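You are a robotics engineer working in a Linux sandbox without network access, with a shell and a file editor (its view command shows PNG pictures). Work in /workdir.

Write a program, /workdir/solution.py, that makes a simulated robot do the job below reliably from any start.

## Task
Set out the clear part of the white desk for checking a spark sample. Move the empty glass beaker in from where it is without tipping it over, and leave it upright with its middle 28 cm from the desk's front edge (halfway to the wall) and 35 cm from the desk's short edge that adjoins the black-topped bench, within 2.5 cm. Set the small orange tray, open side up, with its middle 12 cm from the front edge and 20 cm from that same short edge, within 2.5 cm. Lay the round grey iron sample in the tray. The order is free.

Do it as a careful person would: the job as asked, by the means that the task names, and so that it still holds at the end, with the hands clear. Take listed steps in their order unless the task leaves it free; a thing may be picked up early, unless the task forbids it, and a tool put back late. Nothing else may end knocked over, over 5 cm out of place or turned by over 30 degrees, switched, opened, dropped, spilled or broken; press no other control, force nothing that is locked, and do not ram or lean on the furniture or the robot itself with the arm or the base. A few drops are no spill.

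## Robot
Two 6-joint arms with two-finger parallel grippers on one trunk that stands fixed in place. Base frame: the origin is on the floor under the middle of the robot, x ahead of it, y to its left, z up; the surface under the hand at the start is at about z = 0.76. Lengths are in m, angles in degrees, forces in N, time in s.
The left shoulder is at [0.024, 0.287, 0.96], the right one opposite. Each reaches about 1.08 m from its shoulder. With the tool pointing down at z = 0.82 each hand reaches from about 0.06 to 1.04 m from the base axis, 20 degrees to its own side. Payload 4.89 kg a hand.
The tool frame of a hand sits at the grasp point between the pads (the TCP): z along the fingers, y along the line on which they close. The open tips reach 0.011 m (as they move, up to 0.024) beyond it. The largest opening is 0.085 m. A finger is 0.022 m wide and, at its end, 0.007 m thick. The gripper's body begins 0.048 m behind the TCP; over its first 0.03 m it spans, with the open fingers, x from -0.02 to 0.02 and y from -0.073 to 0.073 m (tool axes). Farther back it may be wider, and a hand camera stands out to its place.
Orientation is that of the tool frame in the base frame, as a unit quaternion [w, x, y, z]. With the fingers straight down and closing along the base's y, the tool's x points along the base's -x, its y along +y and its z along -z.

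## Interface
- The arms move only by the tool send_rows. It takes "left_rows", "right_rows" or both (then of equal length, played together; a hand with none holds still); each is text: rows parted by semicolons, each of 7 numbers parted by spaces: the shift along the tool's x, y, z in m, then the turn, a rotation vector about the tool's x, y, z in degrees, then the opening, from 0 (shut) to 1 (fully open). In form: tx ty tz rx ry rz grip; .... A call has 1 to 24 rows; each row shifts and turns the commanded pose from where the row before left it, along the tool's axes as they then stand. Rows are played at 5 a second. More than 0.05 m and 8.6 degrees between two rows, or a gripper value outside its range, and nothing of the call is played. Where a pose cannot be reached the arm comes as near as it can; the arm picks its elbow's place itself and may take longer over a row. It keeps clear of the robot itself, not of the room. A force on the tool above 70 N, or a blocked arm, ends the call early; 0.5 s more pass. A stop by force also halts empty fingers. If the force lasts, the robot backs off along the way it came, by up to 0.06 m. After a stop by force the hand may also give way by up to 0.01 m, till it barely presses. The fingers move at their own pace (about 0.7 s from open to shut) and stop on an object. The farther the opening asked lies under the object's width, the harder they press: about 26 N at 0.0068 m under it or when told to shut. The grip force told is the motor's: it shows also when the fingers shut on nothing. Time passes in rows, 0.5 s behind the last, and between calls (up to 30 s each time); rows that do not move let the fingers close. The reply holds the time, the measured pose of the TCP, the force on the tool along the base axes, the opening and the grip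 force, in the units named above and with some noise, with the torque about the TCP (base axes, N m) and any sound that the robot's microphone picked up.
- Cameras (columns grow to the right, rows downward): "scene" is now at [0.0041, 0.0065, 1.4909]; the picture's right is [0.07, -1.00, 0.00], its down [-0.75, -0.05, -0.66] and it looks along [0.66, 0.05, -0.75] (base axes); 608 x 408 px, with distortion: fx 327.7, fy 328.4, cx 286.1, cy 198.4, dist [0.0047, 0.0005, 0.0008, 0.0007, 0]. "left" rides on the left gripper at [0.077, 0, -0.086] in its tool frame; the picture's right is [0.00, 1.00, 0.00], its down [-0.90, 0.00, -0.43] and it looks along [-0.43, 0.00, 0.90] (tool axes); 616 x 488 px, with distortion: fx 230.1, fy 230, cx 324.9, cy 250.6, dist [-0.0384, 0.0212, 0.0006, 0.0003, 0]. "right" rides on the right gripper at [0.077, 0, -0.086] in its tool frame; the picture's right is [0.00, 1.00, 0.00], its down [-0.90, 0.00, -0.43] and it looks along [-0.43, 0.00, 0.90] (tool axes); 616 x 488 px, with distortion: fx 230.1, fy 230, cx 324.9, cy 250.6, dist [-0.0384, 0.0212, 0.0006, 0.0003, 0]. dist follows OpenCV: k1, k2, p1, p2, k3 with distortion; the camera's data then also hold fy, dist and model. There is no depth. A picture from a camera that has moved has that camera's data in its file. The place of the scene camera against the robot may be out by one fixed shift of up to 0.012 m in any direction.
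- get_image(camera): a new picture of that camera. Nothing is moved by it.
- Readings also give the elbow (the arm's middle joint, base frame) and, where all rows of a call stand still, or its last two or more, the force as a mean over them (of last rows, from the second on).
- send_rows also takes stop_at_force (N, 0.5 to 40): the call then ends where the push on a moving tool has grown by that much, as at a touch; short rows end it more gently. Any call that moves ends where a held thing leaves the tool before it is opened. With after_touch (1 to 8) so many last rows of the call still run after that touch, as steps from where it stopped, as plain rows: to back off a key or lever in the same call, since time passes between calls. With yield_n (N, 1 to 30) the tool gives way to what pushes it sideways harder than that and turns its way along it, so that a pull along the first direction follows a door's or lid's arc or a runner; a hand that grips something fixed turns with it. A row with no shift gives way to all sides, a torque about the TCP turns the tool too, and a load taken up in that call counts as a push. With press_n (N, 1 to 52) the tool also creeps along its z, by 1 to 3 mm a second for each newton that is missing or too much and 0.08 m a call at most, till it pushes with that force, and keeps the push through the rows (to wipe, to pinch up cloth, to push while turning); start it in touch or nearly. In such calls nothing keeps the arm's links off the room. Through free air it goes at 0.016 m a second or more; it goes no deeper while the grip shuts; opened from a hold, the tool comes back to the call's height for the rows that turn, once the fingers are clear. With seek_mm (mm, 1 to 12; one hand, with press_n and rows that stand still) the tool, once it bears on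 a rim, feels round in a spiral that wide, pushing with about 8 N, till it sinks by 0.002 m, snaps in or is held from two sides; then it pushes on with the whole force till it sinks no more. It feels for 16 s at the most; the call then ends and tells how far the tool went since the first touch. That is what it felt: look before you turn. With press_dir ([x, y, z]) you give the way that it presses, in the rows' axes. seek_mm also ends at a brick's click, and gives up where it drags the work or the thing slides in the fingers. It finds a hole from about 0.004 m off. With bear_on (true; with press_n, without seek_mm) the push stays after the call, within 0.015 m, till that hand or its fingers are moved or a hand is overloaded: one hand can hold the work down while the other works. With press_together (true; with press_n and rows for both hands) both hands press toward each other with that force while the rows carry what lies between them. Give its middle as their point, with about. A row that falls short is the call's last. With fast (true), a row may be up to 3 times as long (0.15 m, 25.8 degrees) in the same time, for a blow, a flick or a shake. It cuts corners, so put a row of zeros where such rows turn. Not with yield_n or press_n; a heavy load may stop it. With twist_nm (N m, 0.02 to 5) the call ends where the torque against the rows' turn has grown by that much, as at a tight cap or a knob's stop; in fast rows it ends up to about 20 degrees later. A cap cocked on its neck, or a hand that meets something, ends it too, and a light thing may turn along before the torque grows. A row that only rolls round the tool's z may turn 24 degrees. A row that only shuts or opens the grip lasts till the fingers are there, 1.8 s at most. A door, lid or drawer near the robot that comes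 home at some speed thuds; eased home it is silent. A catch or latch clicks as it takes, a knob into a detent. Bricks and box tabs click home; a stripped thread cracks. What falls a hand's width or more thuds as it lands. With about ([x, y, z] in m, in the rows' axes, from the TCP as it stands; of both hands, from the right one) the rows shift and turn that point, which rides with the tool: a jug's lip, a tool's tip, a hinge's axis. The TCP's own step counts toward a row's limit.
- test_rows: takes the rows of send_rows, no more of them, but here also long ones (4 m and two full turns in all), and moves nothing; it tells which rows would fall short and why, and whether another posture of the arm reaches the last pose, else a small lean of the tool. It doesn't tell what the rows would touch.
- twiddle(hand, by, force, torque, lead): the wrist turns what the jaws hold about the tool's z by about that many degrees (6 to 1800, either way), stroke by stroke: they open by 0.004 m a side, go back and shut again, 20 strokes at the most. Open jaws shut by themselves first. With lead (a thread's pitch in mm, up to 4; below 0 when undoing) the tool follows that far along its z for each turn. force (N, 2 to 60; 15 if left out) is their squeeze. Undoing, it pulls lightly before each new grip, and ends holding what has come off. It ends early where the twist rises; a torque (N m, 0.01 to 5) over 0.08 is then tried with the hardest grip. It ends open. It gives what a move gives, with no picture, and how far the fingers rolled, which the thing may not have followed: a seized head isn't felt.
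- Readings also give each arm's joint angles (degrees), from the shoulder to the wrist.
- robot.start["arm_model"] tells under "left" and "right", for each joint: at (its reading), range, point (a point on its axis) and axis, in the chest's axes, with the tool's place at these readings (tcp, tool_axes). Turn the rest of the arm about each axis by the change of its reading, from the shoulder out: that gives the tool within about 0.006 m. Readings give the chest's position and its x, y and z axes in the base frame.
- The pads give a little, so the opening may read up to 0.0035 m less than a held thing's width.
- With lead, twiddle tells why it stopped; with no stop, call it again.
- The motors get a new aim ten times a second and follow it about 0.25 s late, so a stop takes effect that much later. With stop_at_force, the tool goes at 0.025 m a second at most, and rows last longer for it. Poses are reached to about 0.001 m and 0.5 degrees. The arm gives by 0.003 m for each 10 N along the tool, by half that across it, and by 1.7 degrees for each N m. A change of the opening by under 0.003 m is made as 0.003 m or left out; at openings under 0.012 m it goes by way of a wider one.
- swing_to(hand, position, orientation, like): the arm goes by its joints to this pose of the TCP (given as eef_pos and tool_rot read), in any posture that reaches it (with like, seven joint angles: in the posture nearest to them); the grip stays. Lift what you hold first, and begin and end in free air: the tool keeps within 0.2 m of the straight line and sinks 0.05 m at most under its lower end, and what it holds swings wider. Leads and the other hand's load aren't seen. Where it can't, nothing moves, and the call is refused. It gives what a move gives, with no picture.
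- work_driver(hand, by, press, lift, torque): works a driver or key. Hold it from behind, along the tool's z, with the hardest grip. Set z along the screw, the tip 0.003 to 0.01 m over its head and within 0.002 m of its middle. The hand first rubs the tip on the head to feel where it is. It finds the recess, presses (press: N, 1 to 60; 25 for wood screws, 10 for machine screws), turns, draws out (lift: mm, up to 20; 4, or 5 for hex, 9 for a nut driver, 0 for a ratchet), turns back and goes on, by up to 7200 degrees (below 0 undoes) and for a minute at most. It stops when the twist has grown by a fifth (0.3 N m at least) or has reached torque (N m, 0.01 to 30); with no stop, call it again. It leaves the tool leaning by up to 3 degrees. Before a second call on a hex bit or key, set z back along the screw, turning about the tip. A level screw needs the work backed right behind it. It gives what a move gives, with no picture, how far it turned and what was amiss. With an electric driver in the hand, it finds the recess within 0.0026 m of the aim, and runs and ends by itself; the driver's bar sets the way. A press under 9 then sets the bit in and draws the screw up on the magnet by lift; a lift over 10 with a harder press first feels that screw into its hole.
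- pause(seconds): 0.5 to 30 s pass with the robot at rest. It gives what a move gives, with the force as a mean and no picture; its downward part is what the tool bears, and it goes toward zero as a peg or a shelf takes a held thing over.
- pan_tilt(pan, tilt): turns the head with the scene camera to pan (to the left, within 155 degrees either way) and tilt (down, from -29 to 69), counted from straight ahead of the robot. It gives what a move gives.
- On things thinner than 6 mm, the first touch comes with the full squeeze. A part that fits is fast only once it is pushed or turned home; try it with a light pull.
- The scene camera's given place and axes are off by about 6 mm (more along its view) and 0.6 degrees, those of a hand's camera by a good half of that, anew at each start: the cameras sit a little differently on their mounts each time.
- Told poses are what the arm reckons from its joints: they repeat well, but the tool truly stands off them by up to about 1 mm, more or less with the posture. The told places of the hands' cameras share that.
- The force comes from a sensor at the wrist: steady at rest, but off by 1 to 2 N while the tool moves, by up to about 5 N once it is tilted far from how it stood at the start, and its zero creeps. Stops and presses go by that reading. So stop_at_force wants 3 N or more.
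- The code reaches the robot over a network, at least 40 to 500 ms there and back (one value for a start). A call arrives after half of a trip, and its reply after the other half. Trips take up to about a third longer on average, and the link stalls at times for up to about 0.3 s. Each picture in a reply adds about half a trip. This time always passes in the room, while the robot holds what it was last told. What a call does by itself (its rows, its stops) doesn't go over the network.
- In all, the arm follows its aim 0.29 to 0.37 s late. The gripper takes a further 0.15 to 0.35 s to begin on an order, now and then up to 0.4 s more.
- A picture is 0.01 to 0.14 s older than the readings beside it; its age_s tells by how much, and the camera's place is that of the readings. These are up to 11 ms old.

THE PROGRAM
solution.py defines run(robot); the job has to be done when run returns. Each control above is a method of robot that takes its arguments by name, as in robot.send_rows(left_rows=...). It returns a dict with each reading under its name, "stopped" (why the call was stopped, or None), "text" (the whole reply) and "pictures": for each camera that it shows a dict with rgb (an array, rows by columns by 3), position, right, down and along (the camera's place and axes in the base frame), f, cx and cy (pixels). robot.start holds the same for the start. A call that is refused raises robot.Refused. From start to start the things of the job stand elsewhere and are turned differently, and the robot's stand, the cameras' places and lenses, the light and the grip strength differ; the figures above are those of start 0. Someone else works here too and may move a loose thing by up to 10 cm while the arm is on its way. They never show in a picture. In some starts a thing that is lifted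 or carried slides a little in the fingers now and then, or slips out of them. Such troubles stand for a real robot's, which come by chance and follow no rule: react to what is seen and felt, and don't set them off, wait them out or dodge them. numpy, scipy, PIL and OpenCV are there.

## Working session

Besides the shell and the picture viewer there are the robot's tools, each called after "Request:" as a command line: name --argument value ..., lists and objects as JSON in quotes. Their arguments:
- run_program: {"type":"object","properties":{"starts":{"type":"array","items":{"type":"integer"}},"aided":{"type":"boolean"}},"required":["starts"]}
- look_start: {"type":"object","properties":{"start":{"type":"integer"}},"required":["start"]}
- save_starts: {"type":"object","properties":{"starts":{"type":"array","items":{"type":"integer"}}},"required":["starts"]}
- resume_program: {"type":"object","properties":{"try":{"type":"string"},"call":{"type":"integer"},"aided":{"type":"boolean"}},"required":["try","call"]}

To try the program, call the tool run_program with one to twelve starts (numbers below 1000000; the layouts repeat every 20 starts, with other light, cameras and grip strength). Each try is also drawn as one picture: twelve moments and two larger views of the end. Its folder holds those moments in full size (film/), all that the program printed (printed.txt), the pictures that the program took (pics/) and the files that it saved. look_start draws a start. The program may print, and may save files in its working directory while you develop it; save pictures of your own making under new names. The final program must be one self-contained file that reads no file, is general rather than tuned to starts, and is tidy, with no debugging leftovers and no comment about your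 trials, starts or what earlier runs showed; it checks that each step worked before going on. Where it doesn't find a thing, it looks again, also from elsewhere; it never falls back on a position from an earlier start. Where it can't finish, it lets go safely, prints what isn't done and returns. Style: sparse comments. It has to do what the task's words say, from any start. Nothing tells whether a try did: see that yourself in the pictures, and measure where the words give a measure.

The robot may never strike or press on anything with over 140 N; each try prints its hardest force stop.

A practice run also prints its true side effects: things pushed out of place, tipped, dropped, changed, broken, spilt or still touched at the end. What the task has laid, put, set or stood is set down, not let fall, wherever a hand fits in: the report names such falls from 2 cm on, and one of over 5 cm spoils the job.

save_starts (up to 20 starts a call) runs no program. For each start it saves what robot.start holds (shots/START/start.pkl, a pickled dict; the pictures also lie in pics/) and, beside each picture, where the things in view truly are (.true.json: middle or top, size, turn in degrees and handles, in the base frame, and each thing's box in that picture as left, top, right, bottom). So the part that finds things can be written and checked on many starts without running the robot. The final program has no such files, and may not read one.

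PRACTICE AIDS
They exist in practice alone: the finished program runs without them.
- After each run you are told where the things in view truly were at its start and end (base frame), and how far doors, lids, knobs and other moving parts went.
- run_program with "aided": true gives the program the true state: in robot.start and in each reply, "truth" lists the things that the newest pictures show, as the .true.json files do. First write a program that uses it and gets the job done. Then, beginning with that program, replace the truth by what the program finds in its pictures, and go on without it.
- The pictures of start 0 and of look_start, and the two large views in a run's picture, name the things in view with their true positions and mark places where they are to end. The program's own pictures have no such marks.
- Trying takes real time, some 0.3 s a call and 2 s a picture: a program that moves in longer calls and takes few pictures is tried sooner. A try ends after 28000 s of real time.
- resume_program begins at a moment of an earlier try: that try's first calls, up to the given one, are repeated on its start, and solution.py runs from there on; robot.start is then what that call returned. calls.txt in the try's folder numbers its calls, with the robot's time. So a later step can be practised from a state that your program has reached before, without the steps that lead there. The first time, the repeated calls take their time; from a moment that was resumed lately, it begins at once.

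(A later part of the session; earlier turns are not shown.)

View /tmp/z.png

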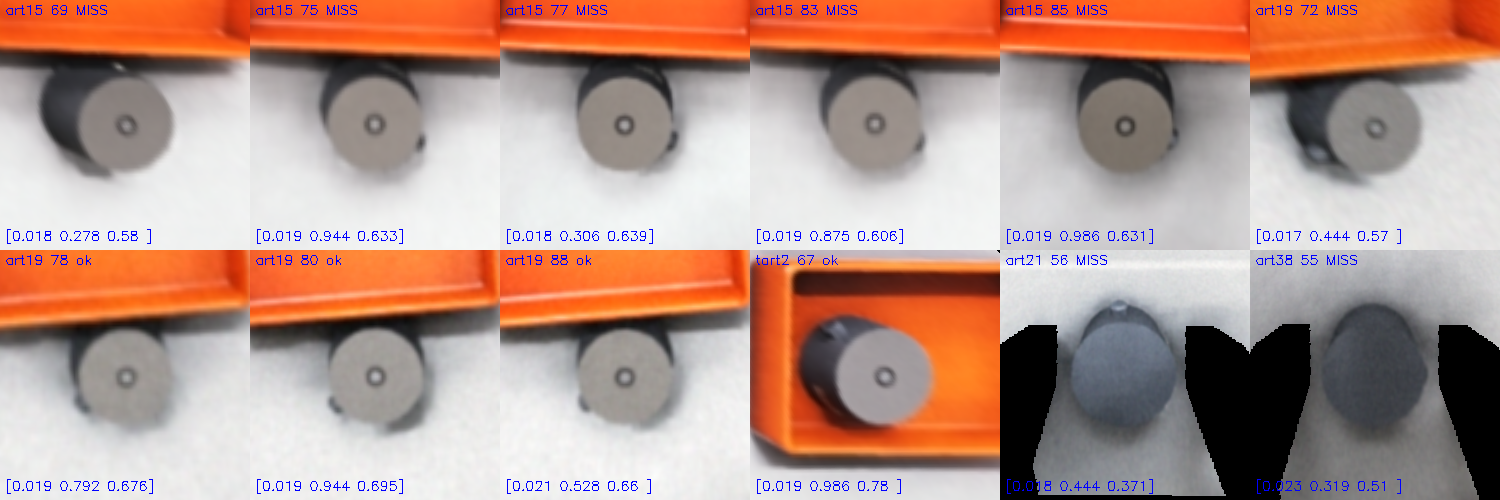

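```bash
cd /workdir/dev; wc -l p*.py; cat p0_head.py p1_hand.py p2_see.py
```

```text
  141 p0_head.py
  148 p1_hand.py
  175 p2_see.py
   14 p2_stub.py
   68 p2b_desk.py
  202 p3_plan.py
  228 p4_job.py
  976 total
"""Sets out the desk: beaker and tray to their places, the iron sample into the tray.

The right hand does the work and the looking. Each round surveys the desk, plans
the remaining moves for clearance and reach, and makes the first of them.
Lengths are in m, angles in radians; a hand pose is (x, y, z, yaw, tilt).
"""
import itertools
from contextlib import suppress
from dataclasses import dataclass, replace

import cv2
import numpy as np
from scipy.optimize import least_squares
from scipy.spatial.transform import Rotation

DEG = np.pi / 180
DESK_Z = 0.76
DESK_DEPTH = 0.56
GOALS = {"beaker": (0.28, 0.35), "tray": (0.12, 0.20)}  # from the front edge, from the short edge
GOAL_SLACK = 0.014

FULL_OPEN = 0.085
TRAVEL_Z = DESK_Z + 0.145
LOOK_Z = DESK_Z + 0.205  # any higher, and the wrist comes near the wall cabinet
ROUNDS = 30


class Setback(Exception):
    """A step did not work; the desk has to be looked at again."""


class Moved(Setback):
    """A thing was seen at a new place; the plan has to be made again."""


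class Lost(Setback):
    """A thing was not seen from any of the survey's views."""


class Blocked(Setback):
    """The arm met something where free air was expected."""


class GiveUp(Exception):
    """The job cannot be finished."""


def heading(angle):
    return np.stack([np.cos(angle), np.sin(angle)], -1)


def turned(xy, angle):
    c, s = np.cos(angle), np.sin(angle)
    return np.asarray(xy) @ np.array([[c, s], [-s, c]])


def wrapped(angle, period=2 * np.pi):
    return (angle + period / 2) % period - period / 2


def at_height(xy, z):
    xy = np.asarray(xy)
    return np.concatenate([xy, np.full(xy.shape[:-1] + (1,), z)], -1)


def lattice(*axes):
    return np.stack(np.meshgrid(*axes, indexing="ij"), -1).reshape(-1, len(axes))


@dataclass(eq=False)
class Body:
    """An upright box or cylinder on the desk; with a wall thickness it is hollow."""
    height: float
    half: tuple = (0.0, 0.0)
    radius: float = 0.0
    wall: float = 0.0
    xy: np.ndarray = None
    yaw: float = 0.0

    @property
    def top(self):
        return DESK_Z + self.height

    def at(self, xy, yaw=0.0):
        return replace(self, xy=np.asarray(xy, float), yaw=float(yaw))

    def outside(self, xy):
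        """Signed distance from the outline, seen from above."""
        d = np.abs(turned(xy - self.xy, -self.yaw)) - self.half
        return np.linalg.norm(np.maximum(d, 0), axis=-1) + np.minimum(d.max(-1), 0) - self.radius

    def gap(self, points):
        side = self.outside(points[..., :2])
        if self.wall:
            side = np.maximum(side, -side - self.wall)
        above = points[..., 2] - self.top
        return np.where(above > 0, np.hypot(np.maximum(side, 0), above), side)

    def outline(self):
        ring = heading(np.arange(48) * 7.5 * DEG)
        if self.radius:
            return self.xy + self.radius * ring
        return self.xy + turned(ring / np.abs(ring).max(1, keepdims=True) * self.half, self.yaw)


BEAKER = Body(height=0.095, radius=0.0355)
SAMPLE = Body(height=0.018, radius=0.021)
TRAY = Body(height=0.024, half=(0.0575, 0.0375), wall=0.003)


@dataclass
class Desk:
    """Desk coordinates run from the front edge to the wall and from the short edge along the desk."""
    corner: np.ndarray
    yaw: float
    clear_length: float = 1.0

    def place(self, coordinates):
        return self.corner + turned(np.multiply(coordinates, (1, -1)), self.yaw)

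    def coordinates(self, xy):
        return turned(xy - self.corner, -self.yaw) * (1, -1)

    @property
    def extent(self):
        """The part that is searched; it takes in the gaps beside the keyboard's end."""
        return np.array([DESK_DEPTH, self.clear_length + 0.05])

    def holds(self, xy):
        coordinates = self.coordinates(xy)
        return ((coordinates > 0) & (coordinates < self.extent)).all(-1)

    def surroundings(self):
        end = self.clear_length
        blocks = [((DESK_DEPTH, -1), (1, 2), 1.0),  # wall
                  ((-0.2, -1), (1, 0), 0.15),  # bench
                  ((0, end), (1, 2), 0.03),  # keyboard
                  ((0.65 * DESK_DEPTH, end + 0.04), (1, 2), 0.35)]  # screen behind it
        return [Body(height, tuple(np.subtract(b, a) / 2)).at(self.place(np.add(a, b) / 2), self.yaw)
                for a, b, height in blocks]


# ---------------------------------------------------------------- the hand

def tool_axes(yaw, tilt):
    """Fingers down, leaning by tilt towards the heading yaw and closing across it."""
    c, s, ct, st = np.cos(yaw), np.sin(yaw), np.cos(tilt), np.sin(tilt)
    return np.array([[-c * ct, -s, c * st], [-s * ct, c, s * st], [-st, 0, -ct]])


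def raised(pose, z):
    return np.array([pose[0], pose[1], z, pose[3], pose[4]])


def tip_reach(opening):
    """How far the fingertips stand beyond the TCP; they swing out as they close."""
    return np.sqrt(0.0571 ** 2 - (opening / 2 - 0.005) ** 2) - 0.0325


def hand_parts(opening):
    """Points on the convex parts of the hand, in the tool frame."""
    y, tip = opening / 2, tip_reach(opening)
    narrow, wide = np.linspace(-0.011, 0.011, 5), np.linspace(-0.02, 0.02, 3)
    finger = np.vstack([lattice(narrow, [y, y + 0.004, y + 0.008], [tip]),
                        lattice(narrow, [y, y + 0.015], [tip - 0.012, tip - 0.04])])
    linkage = np.vstack([lattice(wide, y + np.array([0.003, 0.018, 0.033]), [tip - 0.04]),
                         lattice(wide, np.linspace(0.005, 0.075, 6), [-0.07])])
    palm = lattice(wide, wide, [-0.048, -0.07])
    return [finger, finger * (1, -1, 1), linkage, linkage * (1, -1, 1), palm]


def hand_points(opening):
    wrist = np.vstack([at_height(0.04 * heading(np.arange(12) * 30 * DEG), z) for z in (-0.1, -0.14, -0.18)])
    fittings = lattice([-0.056, -0.035, 0.063, 0.08, 0.1], [-0.02, 0, 0.02], [-0.084])
    return np.vstack(hand_parts(opening) + [wrist, fittings])


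class Arm:
    def __init__(self, robot, side, reading):
        self.robot, self.side, self.reading = robot, side, reading
        self.opening = FULL_OPEN
        model = robot.start["arm_model"][side]
        joints, tcp = np.array(model["point"]), np.array(model["tcp"])
        pitch_axis = np.array(model["axis"][1])
        links = np.diff(joints[[1, 3, 4]], axis=0)
        self.base = joints[0] + robot.start["chest position"]
        self.length = np.linalg.norm(np.cross(links, pitch_axis), axis=1).sum()
        self.offset = (joints[5] - joints[0]) @ pitch_axis
        self.tool_length = (tcp - joints[5]) @ np.array(model["tool_axes"][2])
        self.wrist_length = np.linalg.norm(np.cross(tcp - joints[5], model["tool_axes"][2]))

    @property
    def position(self):
        return np.array(self.reading[self.side + "_eef_pos"])

    @property
    def axes(self):
        return Rotation.from_quat(np.roll(self.reading[self.side + "_tool_rot"], -1)).as_matrix()

    @property
    def pose(self):
        axes = self.axes
        yaw = np.arctan2(-axes[0, 1], axes[1, 1])
        return np.array([*self.position, yaw, np.arctan2(heading(yaw) @ axes[:2, 2], -axes[2, 2])])

    @property
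    def width(self):
        return self.reading[self.side + "_grip_width"]

    @property
    def gripping(self):
        return self.reading[self.side + "_finger_force"] > 5 and self.width > 0.0008

    def wrist_joints(self, pose):
        """Middles of the two wrist joints behind the hand; the second ends the forearm."""
        along = tool_axes(*pose[3:])[:, 2]
        near = pose[:3] - self.tool_length * along
        out = (near - self.base)[:2]
        swing = np.arctan2(out[1], out[0]) - np.arcsin(self.offset / np.linalg.norm(out))
        side = np.array([-np.sin(swing), np.cos(swing), 0])
        forward = np.cross(along, side)
        forward /= np.linalg.norm(forward)
        return np.array([near, near - self.wrist_length * forward - self.offset * side])

    def spare_reach(self, pose):
        return self.length - np.linalg.norm(self.wrist_joints(pose)[1] - self.base)

    def send(self, rows, **options):
        grip = np.clip(self.opening / FULL_OPEN, 0, 1)
        text = ";".join(" ".join(f"{v:.5f}" for v in (*row, grip)) for row in rows)
        self.reading = self.robot.send_rows(**{self.side + "_rows": text}, **options)
        return self.reading["stopped"]

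    def glide(self, target, step, **options):
        """Goes straight to the pose by at most step a row; returns why it stopped short, or None."""
        while True:
            start, axes = self.pose, self.axes
            way = target - start
            turn_step = min(6, 300 * step) * DEG
            count = int(max(np.linalg.norm(way[:3]) / step, np.linalg.norm(way[3:]) / turn_step)) + 1
            rows = []
            for i in range(1, min(count, 24) + 1):
                following = tool_axes(*(start + way * i / count)[3:])
                turn = Rotation.from_matrix(axes.T @ following).as_rotvec(degrees=True)
                rows.append([*(way[:3] / count) @ axes, *turn])
                axes = following
            stopped = self.send(rows, **options)
            if stopped or count <= 24:
                return stopped
            if np.linalg.norm(self.pose - (start + way * 24 / count)) > 0.03:
                return "the arm fell short of its pose"

    def go(self, target, step, **options):
        start = self.pose
        stopped = self.glide(target, step, **options)
        if stopped and ("blocked" in stopped or "limit" in stopped):
            back = start - self.pose
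            self.glide(self.pose + back * min(1, 0.03 / (np.linalg.norm(back[:3]) + 1e-6)), 0.01)
            raise Blocked(stopped)
        if stopped and "as was asked" not in stopped:
            raise Setback(stopped)
        return bool(stopped)

    def move(self, target, step=0.035):
        for _ in range(2):
            self.go(target, step)
            miss = np.abs(self.pose - target)
            if miss[:3].max() < 0.004 and miss[3:].max() < 2 * DEG:
                return
        raise Setback("the arm fell short of its pose")

    def feel_to(self, target, step=0.005):
        """Goes slowly and returns whether something was touched on the way."""
        return self.go(target, step, stop_at_force=4)

    def rise(self, z=TRAVEL_Z):
        if self.position[2] < z - 0.005:
            self.move(raised(self.pose, z), step=0.02)

    def travel(self, target):
        self.rise()
        if self.position[2] > LOOK_Z + 0.005:
            self.move(raised(self.pose, LOOK_Z))
        self.move(target)

    def set_fingers(self, opening):
        self.opening = opening
        self.send([[0] * 6] * 3)


# ---------------------------------------------------------------- seeing

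class View:
    """A hand camera's picture, balanced so that the desk is white; the hand itself is NaN."""

    def __init__(self, picture, tcp, tool, opening, mount=None):
        self.position = picture["position"] if mount is None else tcp + tool @ mount
        self.axes = np.array([picture[key] for key in ("right", "down", "along")])
        self.matrix = np.array([[picture["f"], 0, picture["cx"]], [0, picture["fy"], picture["cy"]], [0, 0, 1]])
        self.distortion = np.array(picture["dist"], float)
        self.tcp, self.tool, self.opening = tcp, tool, opening
        rgb = cv2.GaussianBlur(picture["rgb"].astype(np.float32), (0, 0), 0.6)
        hand = np.zeros(rgb.shape[:2], np.uint8)
        for part in hand_parts(opening):
            cv2.fillConvexPoly(hand, cv2.convexHull(np.int32(self.pixels(tcp + part @ tool.T))), 1)
        self.hidden = cv2.dilate(hand, np.ones((7, 7), np.uint8)) > 0
        visible = rgb[~self.hidden]
        self.whole = rgb / np.median(visible[visible[:, 1] >= np.median(visible[:, 1])], axis=0)
        self.rgb = np.where(self.hidden[..., None], np.float32("nan"), self.whole)

    def pixels(self, points):
        local = (points - self.position) @ self.axes.T
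        depth = np.maximum(local[..., 2], 1e-3)
        x, y = local[..., 0] / depth, local[..., 1] / depth
        k1, k2, p1, p2, k3 = self.distortion
        r2 = np.minimum(x * x + y * y, 3.5)
        gain = 1 + r2 * (k1 + r2 * (k2 + r2 * k3))
        x, y = (x * gain + 2 * p1 * x * y + p2 * (r2 + 2 * x * x),
                y * gain + 2 * p2 * x * y + p1 * (r2 + 2 * y * y))
        return (np.stack([x, y], -1) * self.matrix.diagonal()[:2] + self.matrix[:2, 2]).clip(-3000, 3000)

    def colours(self, points, with_hand=False):
        """Colours at a 2D array of points in the base frame."""
        return cv2.remap(self.whole if with_hand else self.rgb, np.float32(self.pixels(points)), None,
                         cv2.INTER_LINEAR, borderValue=(np.nan,) * 3)

    def on_plane(self, pixels, z):
        flat = cv2.undistortPoints(np.float64(pixels).reshape(-1, 1, 2), self.matrix, self.distortion)
        rays = at_height(flat[:, 0], 1) @ self.axes
        return self.position[:2] + rays[:, :2] * ((z - self.position[2]) / np.minimum(rays[:, 2], -1e-3))[:, None]

    def around(self, xy, z, angles, radii):
        """Colours on circles about xy, by angle and radius."""
        return self.colours(at_height(xy + heading(angles)[:, None] * radii[:, None], z))


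class Map:
    """A view laid flat on a level plane over the clear part of the desk."""
    STEP = 0.0015
    ANGLES = np.arange(24) * 15 * DEG

    def __init__(self, view, desk, z):
        grid = np.meshgrid(*(np.arange(-0.05, end + 0.05, self.STEP) for end in desk.extent), indexing="ij")
        self.xy = desk.place(np.stack(grid, -1))
        self.rgb = view.colours(at_height(self.xy, z))
        self.on_desk = desk.holds(self.xy)

    def ring(self, image, radius):
        """For each angle, the image as it is that far from each cell."""
        for dx, dy in radius / self.STEP * heading(self.ANGLES):
            yield cv2.warpAffine(image, np.float32([[1, 0, dx], [0, 1, dy]]), image.shape[1::-1],
                                 borderValue=(np.nan,) * 3)

    def peaks(self, score, least, count=4):
        score = np.where(self.on_desk, np.nan_to_num(score), 0)
        for _ in range(count):
            best = np.unravel_index(score.argmax(), score.shape)
            if score[best] < least:
                return
            yield self.xy[best]
            score[np.linalg.norm(self.xy - self.xy[best], axis=-1) < 0.012] = 0


def fit_circle(xy, angles, radii):
    """Returns the centre, the radius and each point's distance from that circle."""
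    points = xy + heading(angles) * radii[:, None]
    fit = least_squares(lambda c: 1000 * (np.linalg.norm(points - c[:2], axis=1) - c[2]),
                        [*xy, np.median(radii)], loss="cauchy", f_scale=0.4, x_scale=0.001)
    return fit.x[:2], fit.x[2], fit.fun / 1000


def ridge(inside, middle, outside):
    """How much darker the middle is than both sides; NaN on a dark background."""
    sides = np.minimum(inside, outside)
    return np.where(np.maximum(inside, outside) > 0.4, 1 - middle / (sides + 0.02), np.nan)


def find_beaker(view, desk):
    """Finds its rim, a thin dark ring."""
    z, radius = BEAKER.top - 0.001, BEAKER.radius - 0.001
    flat = Map(view, desk, z)
    red = np.ascontiguousarray(flat.rgb[..., 0])
    darkness = np.array([ridge(*three) for three in zip(*(flat.ring(red, radius + d) for d in (-0.004, 0, 0.004)))])
    seen = np.isfinite(darkness).sum(0)
    score = np.nansum((darkness / 0.12).clip(-0.5, 1), 0) / np.maximum(seen, 0.7 * len(darkness))
    angles, radii = np.arange(72) * 5 * DEG, radius + np.arange(-0.008, 0.0111, 0.00025)
    for xy in flat.peaks(score, 0.35):
        red = view.around(xy, z, angles, radii)[..., 0]
        darkness = np.nan_to_num(ridge(red[:, :-28], red[:, 14:-14], red[:, 28:]))
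        found = darkness.max(1) > 0.05
        if found.mean() < 0.5:
            continue
        centre, size, errors = fit_circle(xy, angles[found], radii[14:-14][darkness.argmax(1)][found])
        close = np.abs(errors) < 0.001
        DBG['beaker'] = (size, close.sum() / 72, score.max(), angles[found], errors)
        if abs(size - radius) < 0.002 and close.sum() > 0.45 * len(angles):
            return BEAKER.at(centre)
    return None


def find_sample(view, desk):
    """Finds its top, an even grey disc with a sharp edge."""
    z = SAMPLE.top
    flat = Map(view, desk, z)
    smooth = cv2.GaussianBlur(flat.rgb, (0, 0), 0.8)
    middle = cv2.blur(np.nan_to_num(smooth), (7, 7))
    steps, uneven = [], []
    for inside, outside in zip(flat.ring(smooth, SAMPLE.radius - 0.0035), flat.ring(smooth, SAMPLE.radius + 0.0025)):
        steps.append(np.abs(outside - inside).sum(-1) / (middle.sum(-1) + 0.1))
        uneven.append(np.abs(inside - middle).sum(-1) / (middle.sum(-1) + 0.1))
    marks = (np.array(steps) / 0.25).clip(0, 1) - (np.array(uneven) / 0.4).clip(0, 1)
    grey = (middle.min(-1) > 0.55 * middle.max(-1)) & (middle[..., 1] > 0.15) & (middle[..., 1] < 0.9)
    score = grey * np.nansum(marks, 0) / np.maximum(np.isfinite(marks).sum(0), 0.8 * len(marks))
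    angles, radii = np.arange(72) * 5 * DEG, SAMPLE.radius + np.arange(-0.006, 0.0061, 0.00025)
    for xy in flat.peaks(score, 0.3):
        rgb = view.around(xy, z, angles, radii)
        change = np.nan_to_num(np.abs(rgb[:, 4:] - rgb[:, :-4]).sum(-1))
        strong = change > np.maximum(0.3 * change.max(1, keepdims=True), 0.04)
        crest = strong[:, 1:-1] & (change[:, 1:-1] >= change[:, :-2]) & (change[:, 1:-1] > change[:, 2:])
        found = crest.any(1)
        if found.mean() < 0.6:
            continue
        centre, size, errors = fit_circle(xy, angles[found], radii[3:-3][crest.argmax(1)][found])
        close = np.abs(errors) < 0.001
        DBG['sample'] = (size, close.sum() / 72, score.max(), *np.nanmedian(view.around(centre, z, angles, np.arange(0.002, 0.016, 0.002)).reshape(-1, 3), 0))
        if abs(size - SAMPLE.radius) < 0.002 and close.sum() > 0.5 * len(angles):
            return SAMPLE.at(centre)
    return None


def is_orange(rgb):
    red, green, blue = np.moveaxis(rgb, -1, 0)
    return (red > 0.2) & (green < 0.78 * red) & (blue < 0.58 * red)


def find_tray(view, desk):
    """Fits a box to the free outline of the largest orange patch on the desk."""
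    orange = cv2.morphologyEx(np.uint8(is_orange(view.rgb)), cv2.MORPH_CLOSE, np.ones((3, 3), np.uint8))
    patches = [c[:, 0] for c in cv2.findContours(orange, cv2.RETR_EXTERNAL, cv2.CHAIN_APPROX_NONE)[0]
               if len(c) > 50 and desk.holds(view.on_plane(c.mean(0), TRAY.top))[0]]
    if not patches:
        return None
    patch = max(patches, key=cv2.contourArea)
    covered = cv2.dilate(np.uint8(view.hidden), np.ones((5, 5), np.uint8), borderValue=1)
    hull = cv2.convexHull(patch)
    edge = [p for p in patch if not covered[p[1], p[0]] and cv2.pointPolygonTest(hull, np.float32(p), True) < 2]
    if len(edge) < 40:
        return None
    rays = np.array([view.on_plane(edge, z) for z in np.linspace(DESK_Z + 0.001, TRAY.top - 0.001, 6)])
    middle = view.on_plane(patch, TRAY.top - 0.006).mean(0)
    fit = min((least_squares(lambda p: 1000 * TRAY.at(p[:2], p[2]).outside(rays).min(0), [*middle, yaw],
                             loss="soft_l1", f_scale=0.7, x_scale=[0.001, 0.001, 0.02])
               for yaw in np.arange(4) * 45 * DEG), key=lambda f: f.cost)
    tray = TRAY.at(fit.x[:2], wrapped(fit.x[2], np.pi))
    inner = view.colours(at_height(tray.xy + 0.85 * (tray.outline() - tray.xy), TRAY.top)[None])[0]
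    seen = np.isfinite(inner[:, 0])
    DBG['tray'] = (seen.mean(), is_orange(inner).sum() / max(seen.sum(), 1), np.median(np.abs(fit.fun)), np.mean(fit.fun))
    if seen.mean() > 0.55 and is_orange(inner)[seen].mean() > 0.5 and np.median(np.abs(fit.fun)) < 3:
        return tray
    return None


FINDERS = {"beaker": find_beaker, "tray": find_tray, "sample": find_sample}
DBG = {}
```

```bash
cd /workdir/dev; cat p2b_desk.py p3_plan.py
```

```text
def find_mount(view):
    """The camera's place in the tool frame, from where the dark finger pads show; None if unclear."""
    tip, half = tip_reach(view.opening), view.opening / 2
    along, across = tip - np.linspace(0.007, 0.033, 10), np.linspace(-0.005, 0.005, 8)
    edges = [(lattice([-0.0097], [y], along), (-1, 0, 0)) for y in (half, -half)]
    edges += [(lattice([0.0131], [y], along), (1, 0, 0)) for y in (half, -half)]
    edges += [(lattice(across, [y], [tip]), (0, 0, 1)) for y in (half, -half)]
    points = np.vstack([p for p, _ in edges])
    outward = np.vstack([np.tile(n, (len(p), 1)) for p, n in edges])
    shift = np.zeros(3)
    for step, count, gap in ((0.0012, 11, 0.0016), (0.0004, 4, 0.001), (0.0001, 4, 0.0008)):
        shifts = shift + lattice(*[step * np.arange(-count, count + 1)] * 3)
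        light, dark = (view.colours(view.tcp + (points + side * gap * outward - shifts[:, None]) @ view.tool.T,
                                    with_hand=True)[..., 0] for side in (1, -1))
        contrast = np.nan_to_num(light - dark)
        best = contrast.sum(1).argmax()
        shift = shifts[best]
    each = [np.median(c) for c in np.split(contrast[best], np.cumsum([len(p) for p, _ in edges])[:-1])]
    DBG['mount'] = each
    return (view.position - view.tcp) @ view.tool + shift if min(each) > 0.1 else None


def first_edge(view, starts, direction, length, spread):
    """Scans outwards over the desk; returns a point and the normal's heading of the straight edge met."""
    steps = np.arange(0, length, 0.001)
    points = starts[:, None] + steps[:, None] * heading(direction)
    level = np.log(cv2.GaussianBlur(view.colours(at_height(points, DESK_Z))[..., 1], (1, 3), 0) + 0.05)
    drop = np.nan_to_num(level[:, :-4] - level[:, 4:])
    crest = (drop[:, 1:-1] > 0.1) & (drop[:, 1:-1] >= np.maximum(drop[:, :-2], drop[:, 2:]))
    found = crest.any(1)
    hits = points[found, crest.argmax(1)[found] + 3]
    if len(hits) < 25:
        return None
    offsets = heading(direction + np.linspace(-spread, spread, 61)) @ hits.T
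    support = (np.abs(offsets[:, :, None] - offsets[:, None]) < 0.0015).sum(-1)
    i, j = np.unravel_index(support.argmax(), support.shape)
    line = hits[np.abs(offsets[i] - offsets[i, j]) < 0.002]
    DBG.setdefault('edge', []).append((len(line), len(hits)))
    if len(line) < 25:
        return None
    dx, dy = np.linalg.svd(line - line.mean(0))[2][1]
    return line.mean(0), direction + wrapped(np.arctan2(dy, dx) - direction, np.pi)


def find_desk(view):
    """Finds the short edge, then the front edge near the corner, where the bench lies behind it."""
    x, y = view.position[:2]
    side = first_edge(view, lattice(x + np.arange(0, 0.3, 0.002), [y]), np.pi / 2, 0.5, 15 * DEG)
    if side is None:
        return None
    yaw = side[1] - np.pi / 2
    band = side[0] + turned(lattice([0.02], -np.arange(0.01, 0.13, 0.002)), yaw)
    front = first_edge(view, band, yaw + np.pi, 0.35, 3 * DEG)
    if front is None:
        return None
    return Desk(side[0] + (front[0] - side[0]) @ heading(yaw) * heading(yaw), yaw)


def find_clear_length(view, desk):
    """How far from the short edge the first large dark thing begins, or None."""
    depths, lengths = np.arange(0.05, 0.33, 0.002), np.arange(0.1, 1.2, 0.002)
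    grid = np.stack(np.meshgrid(depths, lengths, indexing="ij"), -1)
    dark = np.uint8(view.colours(at_height(desk.place(grid), DESK_Z + 0.01)).max(-1) < 0.65)
    dark = cv2.morphologyEx(dark, cv2.MORPH_CLOSE, np.ones((5, 5), np.uint8))
    dark = cv2.morphologyEx(dark, cv2.MORPH_OPEN, np.ones((37, 21), np.uint8), borderValue=0)
    return lengths[dark.any(0).argmax()] if dark.any() else None

# ---------------------------------------------------------------- planning

MIN_CLEARANCE = 0.004
GOOD_CLEARANCE = 0.025
TILTS = np.array([0, 12, 24, 35, -12, -24]) * DEG
YAW_LIMIT = 136 * DEG
LIFTS = (0.025, 0.042, 0.12)  # over the desk, over the tray or keyboard, over the beaker


@dataclass(eq=False)
class Grasp:
    """A hold on a thing, in that thing's own frame."""
    offset: np.ndarray
    height: float
    yaw: float
    tilt: float
    width: float
    opening: float
    cost: float

    def pose(self, body):
        xy = body.xy + turned(self.offset, body.yaw)
        return np.array([*xy, DESK_Z + self.height, wrapped(body.yaw + self.yaw), self.tilt])


def low_grasp(contact, floor, yaw, tilt, width, opening, cost=0.0):
    """A hold with the fingertips just above the floor that the thing stands on."""
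    tip = tip_reach(width)
    height = floor + 0.0035 + tip * np.cos(tilt) + 0.011 * abs(np.sin(tilt))
    offset = contact - (tip - 0.008) * np.sin(tilt) * heading(yaw)
    return Grasp(offset, height, yaw, tilt, width, opening, cost)


def grasps(name):
    middle = np.zeros(2)
    if name == "tray":
        for yaw, tilt in lattice(np.arange(4) * 90 * DEG, TILTS):
            across = heading(yaw + 90 * DEG)
            half = np.abs(across) @ TRAY.half
            if 2 * half < FULL_OPEN:
                yield low_grasp(middle, 0, yaw, tilt, 2 * half, FULL_OPEN)
            for side in (1, -1):
                wall = side * (half - TRAY.wall / 2) * across
                yield low_grasp(wall, TRAY.wall, yaw, tilt, TRAY.wall, 0.022, cost=0.014)
        return
    for yaw, tilt in lattice(np.arange(-135, 136, 15) * DEG, TILTS[:4]):
        if name == "beaker":
            depth = 0.032 * np.cos(tilt) - 0.025 * abs(np.sin(tilt))
            yield Grasp(middle, BEAKER.height - depth, yaw, tilt, 2 * BEAKER.radius, FULL_OPEN, 0.0)
        else:
            yield low_grasp(middle, 0, yaw, tilt, 2 * SAMPLE.radius, 2 * SAMPLE.radius + 0.02)


def lies_in(sample, tray):
    return tray.outside(sample.xy) < -(SAMPLE.radius - 0.002)


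@dataclass(eq=False)
class Move:
    name: str
    grasp: Grasp
    end: Body
    merit: float


class Planner:
    def __init__(self, arm, desk):
        self.arm, self.desk = arm, desk
        self.failed_poses = []

    def undone(self, things):
        names = [name for name, goal in GOALS.items()
                 if np.linalg.norm(things[name].xy - self.desk.place(goal)) > GOAL_SLACK]
        return names if lies_in(things["sample"], things["tray"]) else names + ["sample"]

    def obstacles(self, name, things):
        riding = name == "tray" and lies_in(things["sample"], things["tray"])
        others = [body for other, body in things.items()
                  if other != name and not (riding and other == "sample")]
        return others + self.desk.surroundings()

    def clearance(self, grasp, bodies, obstacles, loaded, lift=0.0):
        """Least gap of wrist, hand and load to the obstacles, for each place of the thing."""
        hand = hand_points(grasp.width if lift else grasp.opening)
        points, wrists = [], []
        for body in bodies:
            pose = grasp.pose(body) + (0, 0, lift, 0, 0)
            load = [at_height(body.outline(), DESK_Z + lift)] if loaded else []
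            points.append(np.vstack([pose[:3] + hand @ tool_axes(*pose[3:]).T, *load]))
            wrists.append(self.arm.wrist_joints(pose))
        points, wrists = np.array(points), np.array(wrists)
        return np.min([np.minimum(o.gap(points).min(1), o.gap(wrists).min(1) - 0.065) for o in obstacles], 0)

    def merit(self, grasp, body, obstacles, loaded):
        """Clearance of a hold, less a little for awkwardness; None where it is not possible."""
        pose = grasp.pose(body)
        spare = min(self.arm.spare_reach(pose), self.arm.spare_reach(raised(pose, TRAVEL_Z)))
        if spare < 0.008 or abs(pose[3]) > YAW_LIMIT:
            return None
        clearance = self.clearance(grasp, [body], obstacles, loaded)[0]
        if clearance < MIN_CLEARANCE:
            return None
        awkward = grasp.cost + 0.012 * abs(grasp.tilt) + 0.001 * abs(pose[3]) + 0.2 * max(0.025 - spare, 0)
        failures = sum(np.allclose(pose, failed, atol=0.05) for failed in self.failed_poses)
        return min(clearance, GOOD_CLEARANCE) - awkward - 0.01 * failures

    def best_move(self, name, xy, things):
        body, obstacles = things[name], self.obstacles(name, things)
        picks = [(self.merit(g, body, obstacles, loaded=False), g) for g in grasps(name)]
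        picks = sorted((p for p in picks if p[0] is not None), key=lambda p: -p[0])
        square = self.desk.yaw + np.array([90, -90]) * DEG
        best = None
        for rank, (pick_merit, grasp) in enumerate(picks):
            if best and rank >= 10:
                break
            start_yaw = grasp.pose(body)[3]
            if name == "tray":
                yaws = [*square, body.yaw]
            elif name == "sample" and things["tray"].outside(xy) < 0:
                yaws = things["tray"].yaw + np.array([90, -90]) * DEG - grasp.yaw
            else:
                yaws = np.arange(-90, 91, 30) * DEG
            for yaw in yaws:
                end = body.at(xy, yaw)
                end_merit = self.merit(grasp, end, obstacles, loaded=True)
                if end_merit is None:
                    continue
                merit = 0.8 * min(pick_merit, end_merit) + 0.2 * max(pick_merit, end_merit)
                merit -= 0.001 * abs(grasp.pose(end)[3] - start_yaw)
                if name == "tray":
                    merit -= 0.005 * abs(wrapped(yaw - square[0], np.pi))
                if best is None or merit > best.merit:
                    best = Move(name, grasp, end, merit)
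        return best

    def destination(self, name, things):
        return things["tray"].xy if name == "sample" else self.desk.place(GOALS[name])

    def free_spot(self, name, things):
        """The nearest place that is well clear of the other things and of the goals."""
        spots = self.desk.place(lattice(np.arange(0.09, 0.33, 0.03), np.arange(0.15, self.desk.clear_length - 0.1, 0.03)))
        taken = [b.xy for n, b in things.items() if n != name] + [self.desk.place(g) for g in GOALS.values()]
        room = np.min([np.linalg.norm(spots - xy, axis=1) for xy in taken], 0)
        return spots[np.argmax(np.minimum(room, 0.17) - 0.05 * np.linalg.norm(spots - things[name].xy, axis=1))]

    def sequence(self, steps, things):
        """The moves for (name, place or None for its goal) in turn, or None if one is blocked."""
        things, moves = dict(things), []
        for name, xy in steps:
            move = self.best_move(name, self.destination(name, things) if xy is None else xy, things)
            route = move and self.route(move, things)
            if not route:
                return None
            move.merit -= 0.1 * route[0]
            if name == "tray" and lies_in(things["sample"], things["tray"]):
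                things["sample"] = SAMPLE.at(move.end.xy)
            things[name] = move.end if name == "tray" else move.end.at(move.end.xy)
            moves.append(move)
        return moves

    def next_move(self, things):
        undone = self.undone(things)
        orders = [[(name, None) for name in order] for order in itertools.permutations(undone)
                  if "tray" not in order or "sample" not in order[:order.index("tray")]]
        aside = [[(name, self.free_spot(name, things))] + order for name in undone for order in orders]
        single = [[order[0]] for order in orders]

        def worth(moves):
            return min(m.merit for m in moves) + sum(m.merit for m in moves)

        for choices in (orders, aside, single):
            plans = [moves for moves in (self.sequence(steps, things) for steps in choices) if moves]
            if plans:
                return max(plans, key=worth)[0]
        raise Setback("no safe hold was found")

    def route(self, move, things):
        """The lift and the way for a carry: low and round the other things where that is possible."""
        body, grasp, obstacles = things[move.name], move.grasp, self.obstacles(move.name, things)
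        turn = grasp.pose(move.end)[3] - grasp.pose(body)[3]
        vias = self.desk.place(lattice(np.arange(0.08, 0.46, 0.05), np.arange(0.12, self.desk.clear_length - 0.05, 0.05)))
        vias = np.vstack([(body.xy + move.end.xy) / 2, vias])
        first, second = np.linalg.norm(vias - body.xy, axis=1), np.linalg.norm(vias - move.end.xy, axis=1)
        for lift in LIFTS:
            ends = self.clearance(grasp, [body, move.end], obstacles, True, lift)
            if ends.min() < MIN_CLEARANCE / 2 and lift < LIFTS[-1]:
                continue
            for i in np.argsort(first + second - 1e-6 * (np.arange(len(vias)) == 0)):
                via = body.at(vias[i], body.yaw + turn * first[i] / (first[i] + second[i] + 1e-9))
                knots = np.array([[*body.xy, body.yaw], [*via.xy, via.yaw], [*move.end.xy, body.yaw + turn]])
                way = np.vstack([np.linspace(a, b, int(np.linalg.norm(b - a) / 0.03 + np.linalg.norm((b - a)[:2]) / 0.02) + 2)
                                 for a, b in zip(knots, knots[1:])])
                places = [body.at(w[:2], w[2]) for w in way]
                from_ends = np.linalg.norm(way[:, None, :2] - [body.xy, move.end.xy], axis=2)
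                needed = np.minimum((ends - 0.002 + 0.15 * from_ends).min(1), 0.015)
                if (self.clearance(grasp, places, obstacles, True, lift) < needed).any():
                    continue
                if min(self.arm.spare_reach(grasp.pose(p) + (0, 0, lift, 0, 0)) for p in places) > 0.005:
                    return lift, [move.end] if i == 0 and abs(turn) < 45 * DEG else [via, move.end]
        return None
```

```bash
cd /workdir/dev; cat p4_job.py; cat mk.sh mkdev.sh crop.py
```

```text
# ---------------------------------------------------------------- the job

PARK_LEFT = np.array([0.38, 0.44, 1.08, 0, 0])
DESK_VIEWS = [(0.57, 0.02), (0.62, 0.10), (0.52, 0.06), (0.68, 0.02), (0.60, -0.06)]
SURVEY_VIEWS = [(0.15, 0.43, 0, 12), (0.13, 0.60, 0, 5), (0.31, 0.45, 0, 15), (0.14, 0.24, 0, 5),
                (0.33, 0.28, 15, 25), (0.32, 0.60, 0, 15), (0.22, 0.67, 0, 0), (0.08, 0.67, 0, 0),
                (0.20, 0.50, -70, 0), (0.20, 0.36, 70, 0), (0.24, 0.14, 0, 5)]  # place, yaw and tilt in degrees
CARRY_STEP = {"beaker": 0.007, "tray": 0.011, "sample": 0.011}
TASKS = {"beaker": "the beaker is not at its place", "tray": "the tray is not at its place",
         "sample": "the sample is not in the tray"}


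def without_ghost(found, beaker):
    """Leaves out a sample that would stand in the beaker: that is the beaker's bottom."""
    ghost = beaker and "sample" in found and beaker.outside(found["sample"].xy) < SAMPLE.radius - 0.008
    return {name: body for name, body in found.items() if not (ghost and name == "sample")}


class Job:
    def __init__(self, robot):
        self.robot = robot
        self.arm = Arm(robot, "right", robot.start)
        self.mount = self.desk = self.planner = None
        self.things = {}
        self.held = None
        self.trail = []
        self.undone = list(TASKS)

    def view(self):
        picture = self.robot.get_image(camera=self.arm.side)["pictures"][self.arm.side]
        hand = self.arm.position, self.arm.axes, self.arm.width
        if self.mount is None and not self.held:
            self.mount = find_mount(View(picture, *hand))
        return View(picture, *hand, self.mount)

    def look(self):
        view = self.view()
        names = [name for name in TASKS if not (self.held and self.held.name == name)]
        found = {name: FINDERS[name](view, self.desk) for name in names}
        return {name: body for name, body in found.items() if body}

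    def park_left(self):
        left = Arm(self.robot, "left", self.robot.start)
        left.move(raised(PARK_LEFT, max(left.position[2], DESK_Z + 0.23)))
        left.move(PARK_LEFT)

    def measure_desk(self):
        for x, y in DESK_VIEWS:
            self.arm.travel(np.array([x, y, LOOK_Z, 0, 0]))
            rough = find_desk(self.view())
            if rough is None:
                continue
            # From over the top, the desk's front face cannot be taken for a part of it.
            self.arm.travel(np.array([rough.corner[0] + 0.14, y + 0.05, LOOK_Z, 0, 0]))
            desk = find_desk(self.view())
            if desk and np.linalg.norm(desk.corner - rough.corner) < 0.015:
                break
        else:
            raise GiveUp("could not find the desk's corner")
        for pose in self.survey_poses(desk)[:3]:
            self.arm.travel(pose)
            length = find_clear_length(self.view(), desk)
            if length:
                return replace(desk, clear_length=length)
        return desk

    def survey_poses(self, desk):
        poses = [np.array([*desk.place(view[:2]), LOOK_Z, *np.radians(view[2:])]) for view in SURVEY_VIEWS]
        for pose in poses:
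            while self.arm.spare_reach(pose) < 0.015:
                pose[0] -= 0.01
        return poses

    def survey(self, first_view):
        self.arm.rise()
        if self.arm.opening != FULL_OPEN:
            self.arm.set_fingers(FULL_OPEN)
        found = {}
        for pose in np.roll(self.survey_poses(self.desk), -first_view, axis=0):
            self.arm.travel(pose)
            found.update(self.look())
            found = without_ghost(found, found.get("beaker"))
            if len(found) == len(TASKS):
                self.things = found
                self.undone = self.planner.undone(found)
                return
        raise Lost("could not find the " + " and the ".join(name for name in TASKS if name not in found))

    def sight(self, name=None):
        """Takes the named thing's place anew and returns the things that are not where they were."""
        found = self.look()
        found = without_ghost(found, found.get("beaker", self.things["beaker"]))
        if name and name not in found:
            raise Setback(f"the {name} is not seen under the hand")
        moved = []
        for other, body in found.items():
            known = self.things[other]
            body = body.at(body.xy, known.yaw + wrapped(body.yaw - known.yaw, np.pi))
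            if np.linalg.norm(body.xy - known.xy) > 0.015 or abs(body.yaw - known.yaw) > 12 * DEG:
                moved.append(other)
            if other in moved or other == name:
                self.things[other] = body
        return moved

    def check_places(self, name=None):
        for other in self.sight(name):
            raise Moved(f"the {other} is not where it was")

    def check_room(self, move, body):
        obstacles = self.planner.obstacles(move.name, self.things)
        if self.planner.clearance(move.grasp, [body], obstacles, loaded=bool(self.held))[0] < MIN_CLEARANCE / 2:
            raise Moved(f"there is no room for the fingers at the {move.name}")

    def check_hold(self):
        if not (self.arm.gripping and -0.009 < self.arm.width - self.held.grasp.width < 0.005):
            raise Setback(f"the {self.held.name} is not properly in the fingers")

    def pick(self, move):
        """Takes hold of the thing and returns the route for it."""
        name, grasp, arm = move.name, move.grasp, self.arm
        self.planner.failed_poses.append(grasp.pose(self.things[name]))
        arm.travel(raised(grasp.pose(self.things[name]), TRAVEL_Z))
        self.check_places(name)
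        arm.opening = grasp.opening
        arm.move(raised(grasp.pose(self.things[name]), self.things[name].top + 0.04), step=0.015)
        self.check_places(name)
        self.check_room(move, self.things[name])
        route = self.planner.route(move, self.things)
        if route is None:
            raise Moved(f"there is no free way for the {name}")
        pose = grasp.pose(self.things[name])
        arm.move(raised(pose, arm.position[2]), step=0.01)
        if arm.feel_to(pose):
            raise Setback(f"the fingers touched something on the way down to the {name}")
        self.check_places()
        self.held, self.trail = move, []
        arm.set_fingers(max(grasp.width - 0.012, 0))
        self.check_hold()
        self.planner.failed_poses.pop()
        return route

    def carry(self, lift, places):
        name = self.held.name
        poses = [self.held.grasp.pose(place) + (0, 0, lift, 0, 0) for place in [self.things[name], *places]]
        for pose in poses:
            self.arm.move(pose, step=CARRY_STEP[name])
            self.check_hold()
        self.things[name], self.trail = places[-1], poses

    def lower(self):
        """Goes down until the held thing bears; returns how far above the desk that is."""
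        standing = DESK_Z + self.held.grasp.height
        below = raised(self.arm.pose, standing - 0.006)
        self.arm.feel_to(below, step=0.0025)
        if self.arm.position[2] > standing + 0.008:
            self.arm.feel_to(below, step=0.0025)  # a true touch stops it again at once
        return self.arm.position[2] - standing

    def set_down(self):
        move, end = self.held, self.held.end
        into_tray = move.name == "sample" and lies_in(end, self.things["tray"])
        if "tray" in self.sight("tray" if into_tray else None) and into_tray:
            raise Moved("the tray is not where it was")
        if into_tray:
            end = end.at(self.things["tray"].xy, end.yaw)
            self.arm.move(raised(move.grasp.pose(end), self.arm.position[2]), step=0.005)
        self.check_room(move, end)
        self.check_hold()
        if self.lower() > 0.018 and into_tray:
            raise Setback("the sample met the tray's rim")
        self.let_go()

    def let_go(self):
        self.arm.set_fingers(self.held.grasp.opening)
        self.held = None
        self.arm.move(raised(self.arm.pose, max(self.arm.position[2] + 0.02, TRAVEL_Z)), step=0.012)

    def put_back(self):
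        """Frees the hand. What it still holds is set down; after a whole carry, back where it stood."""
        with suppress(Setback):
            for pose in reversed(self.trail):
                if self.arm.gripping:
                    self.arm.move(pose, step=CARRY_STEP[self.held.name])
        with suppress(Setback):
            if self.arm.gripping:
                self.lower()
        self.let_go()

    def work(self):
        self.park_left()
        self.desk = self.measure_desk()
        self.planner = Planner(self.arm, self.desk)
        setbacks = []
        for _ in range(ROUNDS):
            try:
                if self.held:
                    self.put_back()
                    self.things = {}
                if not (self.things and self.planner.undone(self.things)):
                    self.survey(first_view=len(setbacks) // 3)
                    if not self.undone:
                        return
                self.carry(*self.pick(self.planner.next_move(self.things)))
                self.set_down()
                self.things = {}
            except Setback as setback:
                print(f"Trying again: {setback}.")
                setbacks.append(type(setback))
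                if max(setbacks.count(Blocked), setbacks.count(Lost)) > 2:
                    raise GiveUp(setback) from setback
                if not isinstance(setback, Moved):
                    self.things = {}
        raise GiveUp("too many tries")


def run(robot):
    job = Job(robot)
    try:
        job.work()
        print("Done: beaker and tray stand at their places and the sample lies in the tray.")
    except (GiveUp, Setback, robot.Refused) as trouble:
        with suppress(Setback, robot.Refused):
            if job.held:
                job.put_back()
            job.arm.rise()
        print(f"Not finished ({trouble}): " + "; ".join(TASKS[name] for name in job.undone) + ".")
cd /workdir/dev; cat p0_head.py p1_hand.py p2_see.py p2b_desk.py p3_plan.py p4_job.py > sol.py
cd /workdir/dev; sh mk.sh; (cat sol.py hook.py; echo "MODE = '$1'"; cat modes.py) > ../solution.py; python -c "import ast;ast.parse(open('../solution.py').read())"
from util import *
import sol as S,sys
ims=[]
for a in sys.argv[1:]:
    d,ns=a.split(':');L=loadlog(d);desk=truedesk(S,L)
    m=next(m for m in (S.find_mount(mkview(S,e)) for e in L[:4]) if m is not None)
    for n in ns.split(','):
        e=next(e for e in L if e['n']==int(n));v=mkview(S,e,m);c=np.array(e['th']['spark sample']['centre'][:2])
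        g=np.stack(np.meshgrid(np.arange(-.05,.05,.0004),np.arange(-.05,.05,.0004),indexing='ij'),-1)
        im=np.nan_to_num(v.colours(S.at_height(c+g,.778))*230).clip(0,255).astype(np.uint8)
        S.DBG.clear();b=S.find_sample(v,desk)
        cv2.putText(im,f'{d[-5:]} {n} {"ok" if b else "MISS"}',(5,14),0,.45,(0,0,255),1)
        cv2.putText(im,str(np.round(S.DBG.get('sample',[0])[:3],3)),(5,240),0,.45,(0,0,255),1);ims.append(im)
sheet(ims,6)
```

```bash
cd /workdir/dev; cat util.py t_all.py; ls /workdir; ls /workdir/* -d | head -30; python crop.py 016_start15:69,75,77,83,85 016_start19:72,78,80,88
```

```text
import json,pickle,numpy as np,cv2
from scipy.spatial.transform import Rotation as Rot
def load(s):
    d=pickle.load(open(f'/workdir/shots/{s}/start.pkl','rb'))
    th={}
    for c in ['scene','left','right']:
        for t in json.load(open(f'/workdir/shots/{s}/pics/000_{c}.true.json'))['things']:
            th.setdefault(t['name'],t)
    return d,th
def proj(p,P):
    P=np.asarray(P,float)-p['position']
    z=P@p['along'];x=P@p['right']/z;y=P@p['down']/z
    k1,k2,p1,p2,k3=p['dist'];r2=x*x+y*y;g=1+k1*r2+k2*r2*r2+k3*r2**3
    return np.stack([p['f']*(x*g+2*p1*x*y+p2*(r2+2*x*x))+p['cx'],p['fy']*(y*g+p1*(r2+2*y*y)+2*p2*x*y)+p['cy']],-1)
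def R(q): return Rot.from_quat([q[1],q[2],q[3],q[0]]).as_matrix()
def loadlog(d):
    L=pickle.load(open(f'/workdir/runs/{d}/log.pkl','rb'))
    for e in L:
        e['pic']['rgb']=cv2.imdecode(e['pic'].pop('png'),1)
        e['th']={t['name']:t for t in e['truth'] or []}
    return L
def sheet(ims,cols,path='/tmp/z.png',scale=1):
    ims=[cv2.resize(i,None,fx=scale,fy=scale,interpolation=cv2.INTER_AREA if scale<1 else cv2.INTER_CUBIC) if scale!=1 else i for i in ims]
    while len(ims)%cols: ims.append(ims[0]*0)
    cv2.imwrite(path,np.vstack([np.hstack(ims[i:i+cols]) for i in range(0,len(ims),cols)])[...,::-1])
import glob,os
NAMES={'beaker':'lab beaker','tray':'small sample tray','sample':'spark sample'}
def mkview(S,e,shift=None):
    r=e['read'];return S.View(e['pic'],np.array(r['right_eef_pos']),R(r['right_tool_rot']),r['right_grip_width'],shift)
def truedesk(S,L):
    t=next(e['th']['spectrometer desk top']['top'] for e in L if 'spectrometer desk top' in e['th'])
    return S.Desk(np.array([t[0]-.225,t[1]+.36]),0.,.72)
def truexy(n,t):
    c=np.array(t['centre'][:2])
    if n=='beaker': c=c+.002*np.array([np.cos(np.radians(t['yaw'])),np.sin(np.radians(t['yaw']))])
    return c
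from util import *
import sol as S,sys
from multiprocessing import Pool
def one(d):
    out=[]
    L=loadlog(d);desk=truedesk(S,L)
    m=next(m for m in (S.find_mount(mkview(S,e)) for e in L[:4]) if m is not None)
    for e in L:
        v=mkview(S,e,m)
        for n,f in S.FINDERS.items():
            if e['holding']==n: continue
            t=e['th'].get(NAMES[n]);S.DBG.clear();b=f(v,desk)
            if b is None:
                if t:
                    ring=S.at_height(getattr(S,n.upper()).at(t['centre'][:2],np.radians(t['yaw'])).outline(),t['foot_top_z'][1])
                    vis=np.isfinite(v.colours(ring[None])[0,:,0]).mean()
                    out.append((d,e['n'],n,'miss',vis,v.tcp[2],e['holding'],S.DBG.get(n,())[:3]))
            else:
                err=np.linalg.norm(b.xy-truexy(n,t)) if t else 1
                out.append((d,e['n'],n,'ok' if err<.008 else 'FALSE',err,v.tcp[2],e['holding'],S.DBG.get(n,())[:6 if n=='sample' else 3]))
    return out
if __name__=='__main__':
    cv2.setNumThreads(1)
    ds=sorted(os.path.basename(x) for p in sys.argv[1:] for x in glob.glob('../runs/'+p))
    r=sum(Pool(4).map(one,ds),[])
    pickle.dump(r,open('/tmp/all.pkl','wb'))
    for n in S.FINDERS:
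        ok=[x[4] for x in r if x[2]==n and x[3]=='ok']
        print(n,'ok',len(ok),'err mean %.1f max %.1f'%(np.mean(ok)*1e3,np.max(ok)*1e3))
        for x in r:
            if x[2]==n and (x[3]=='FALSE' or x[3]=='miss' and x[4]>.75): print('  ',x[0],x[1],x[3],'%.3f z%.3f'%x[4:6],x[6] or '',np.round(x[7],3))
dev
pics
runs
shots
solution.py
start0
tab.py
/workdir/dev
/workdir/pics
/workdir/runs
/workdir/shots
/workdir/solution.py
/workdir/start0
/workdir/tab.py
```

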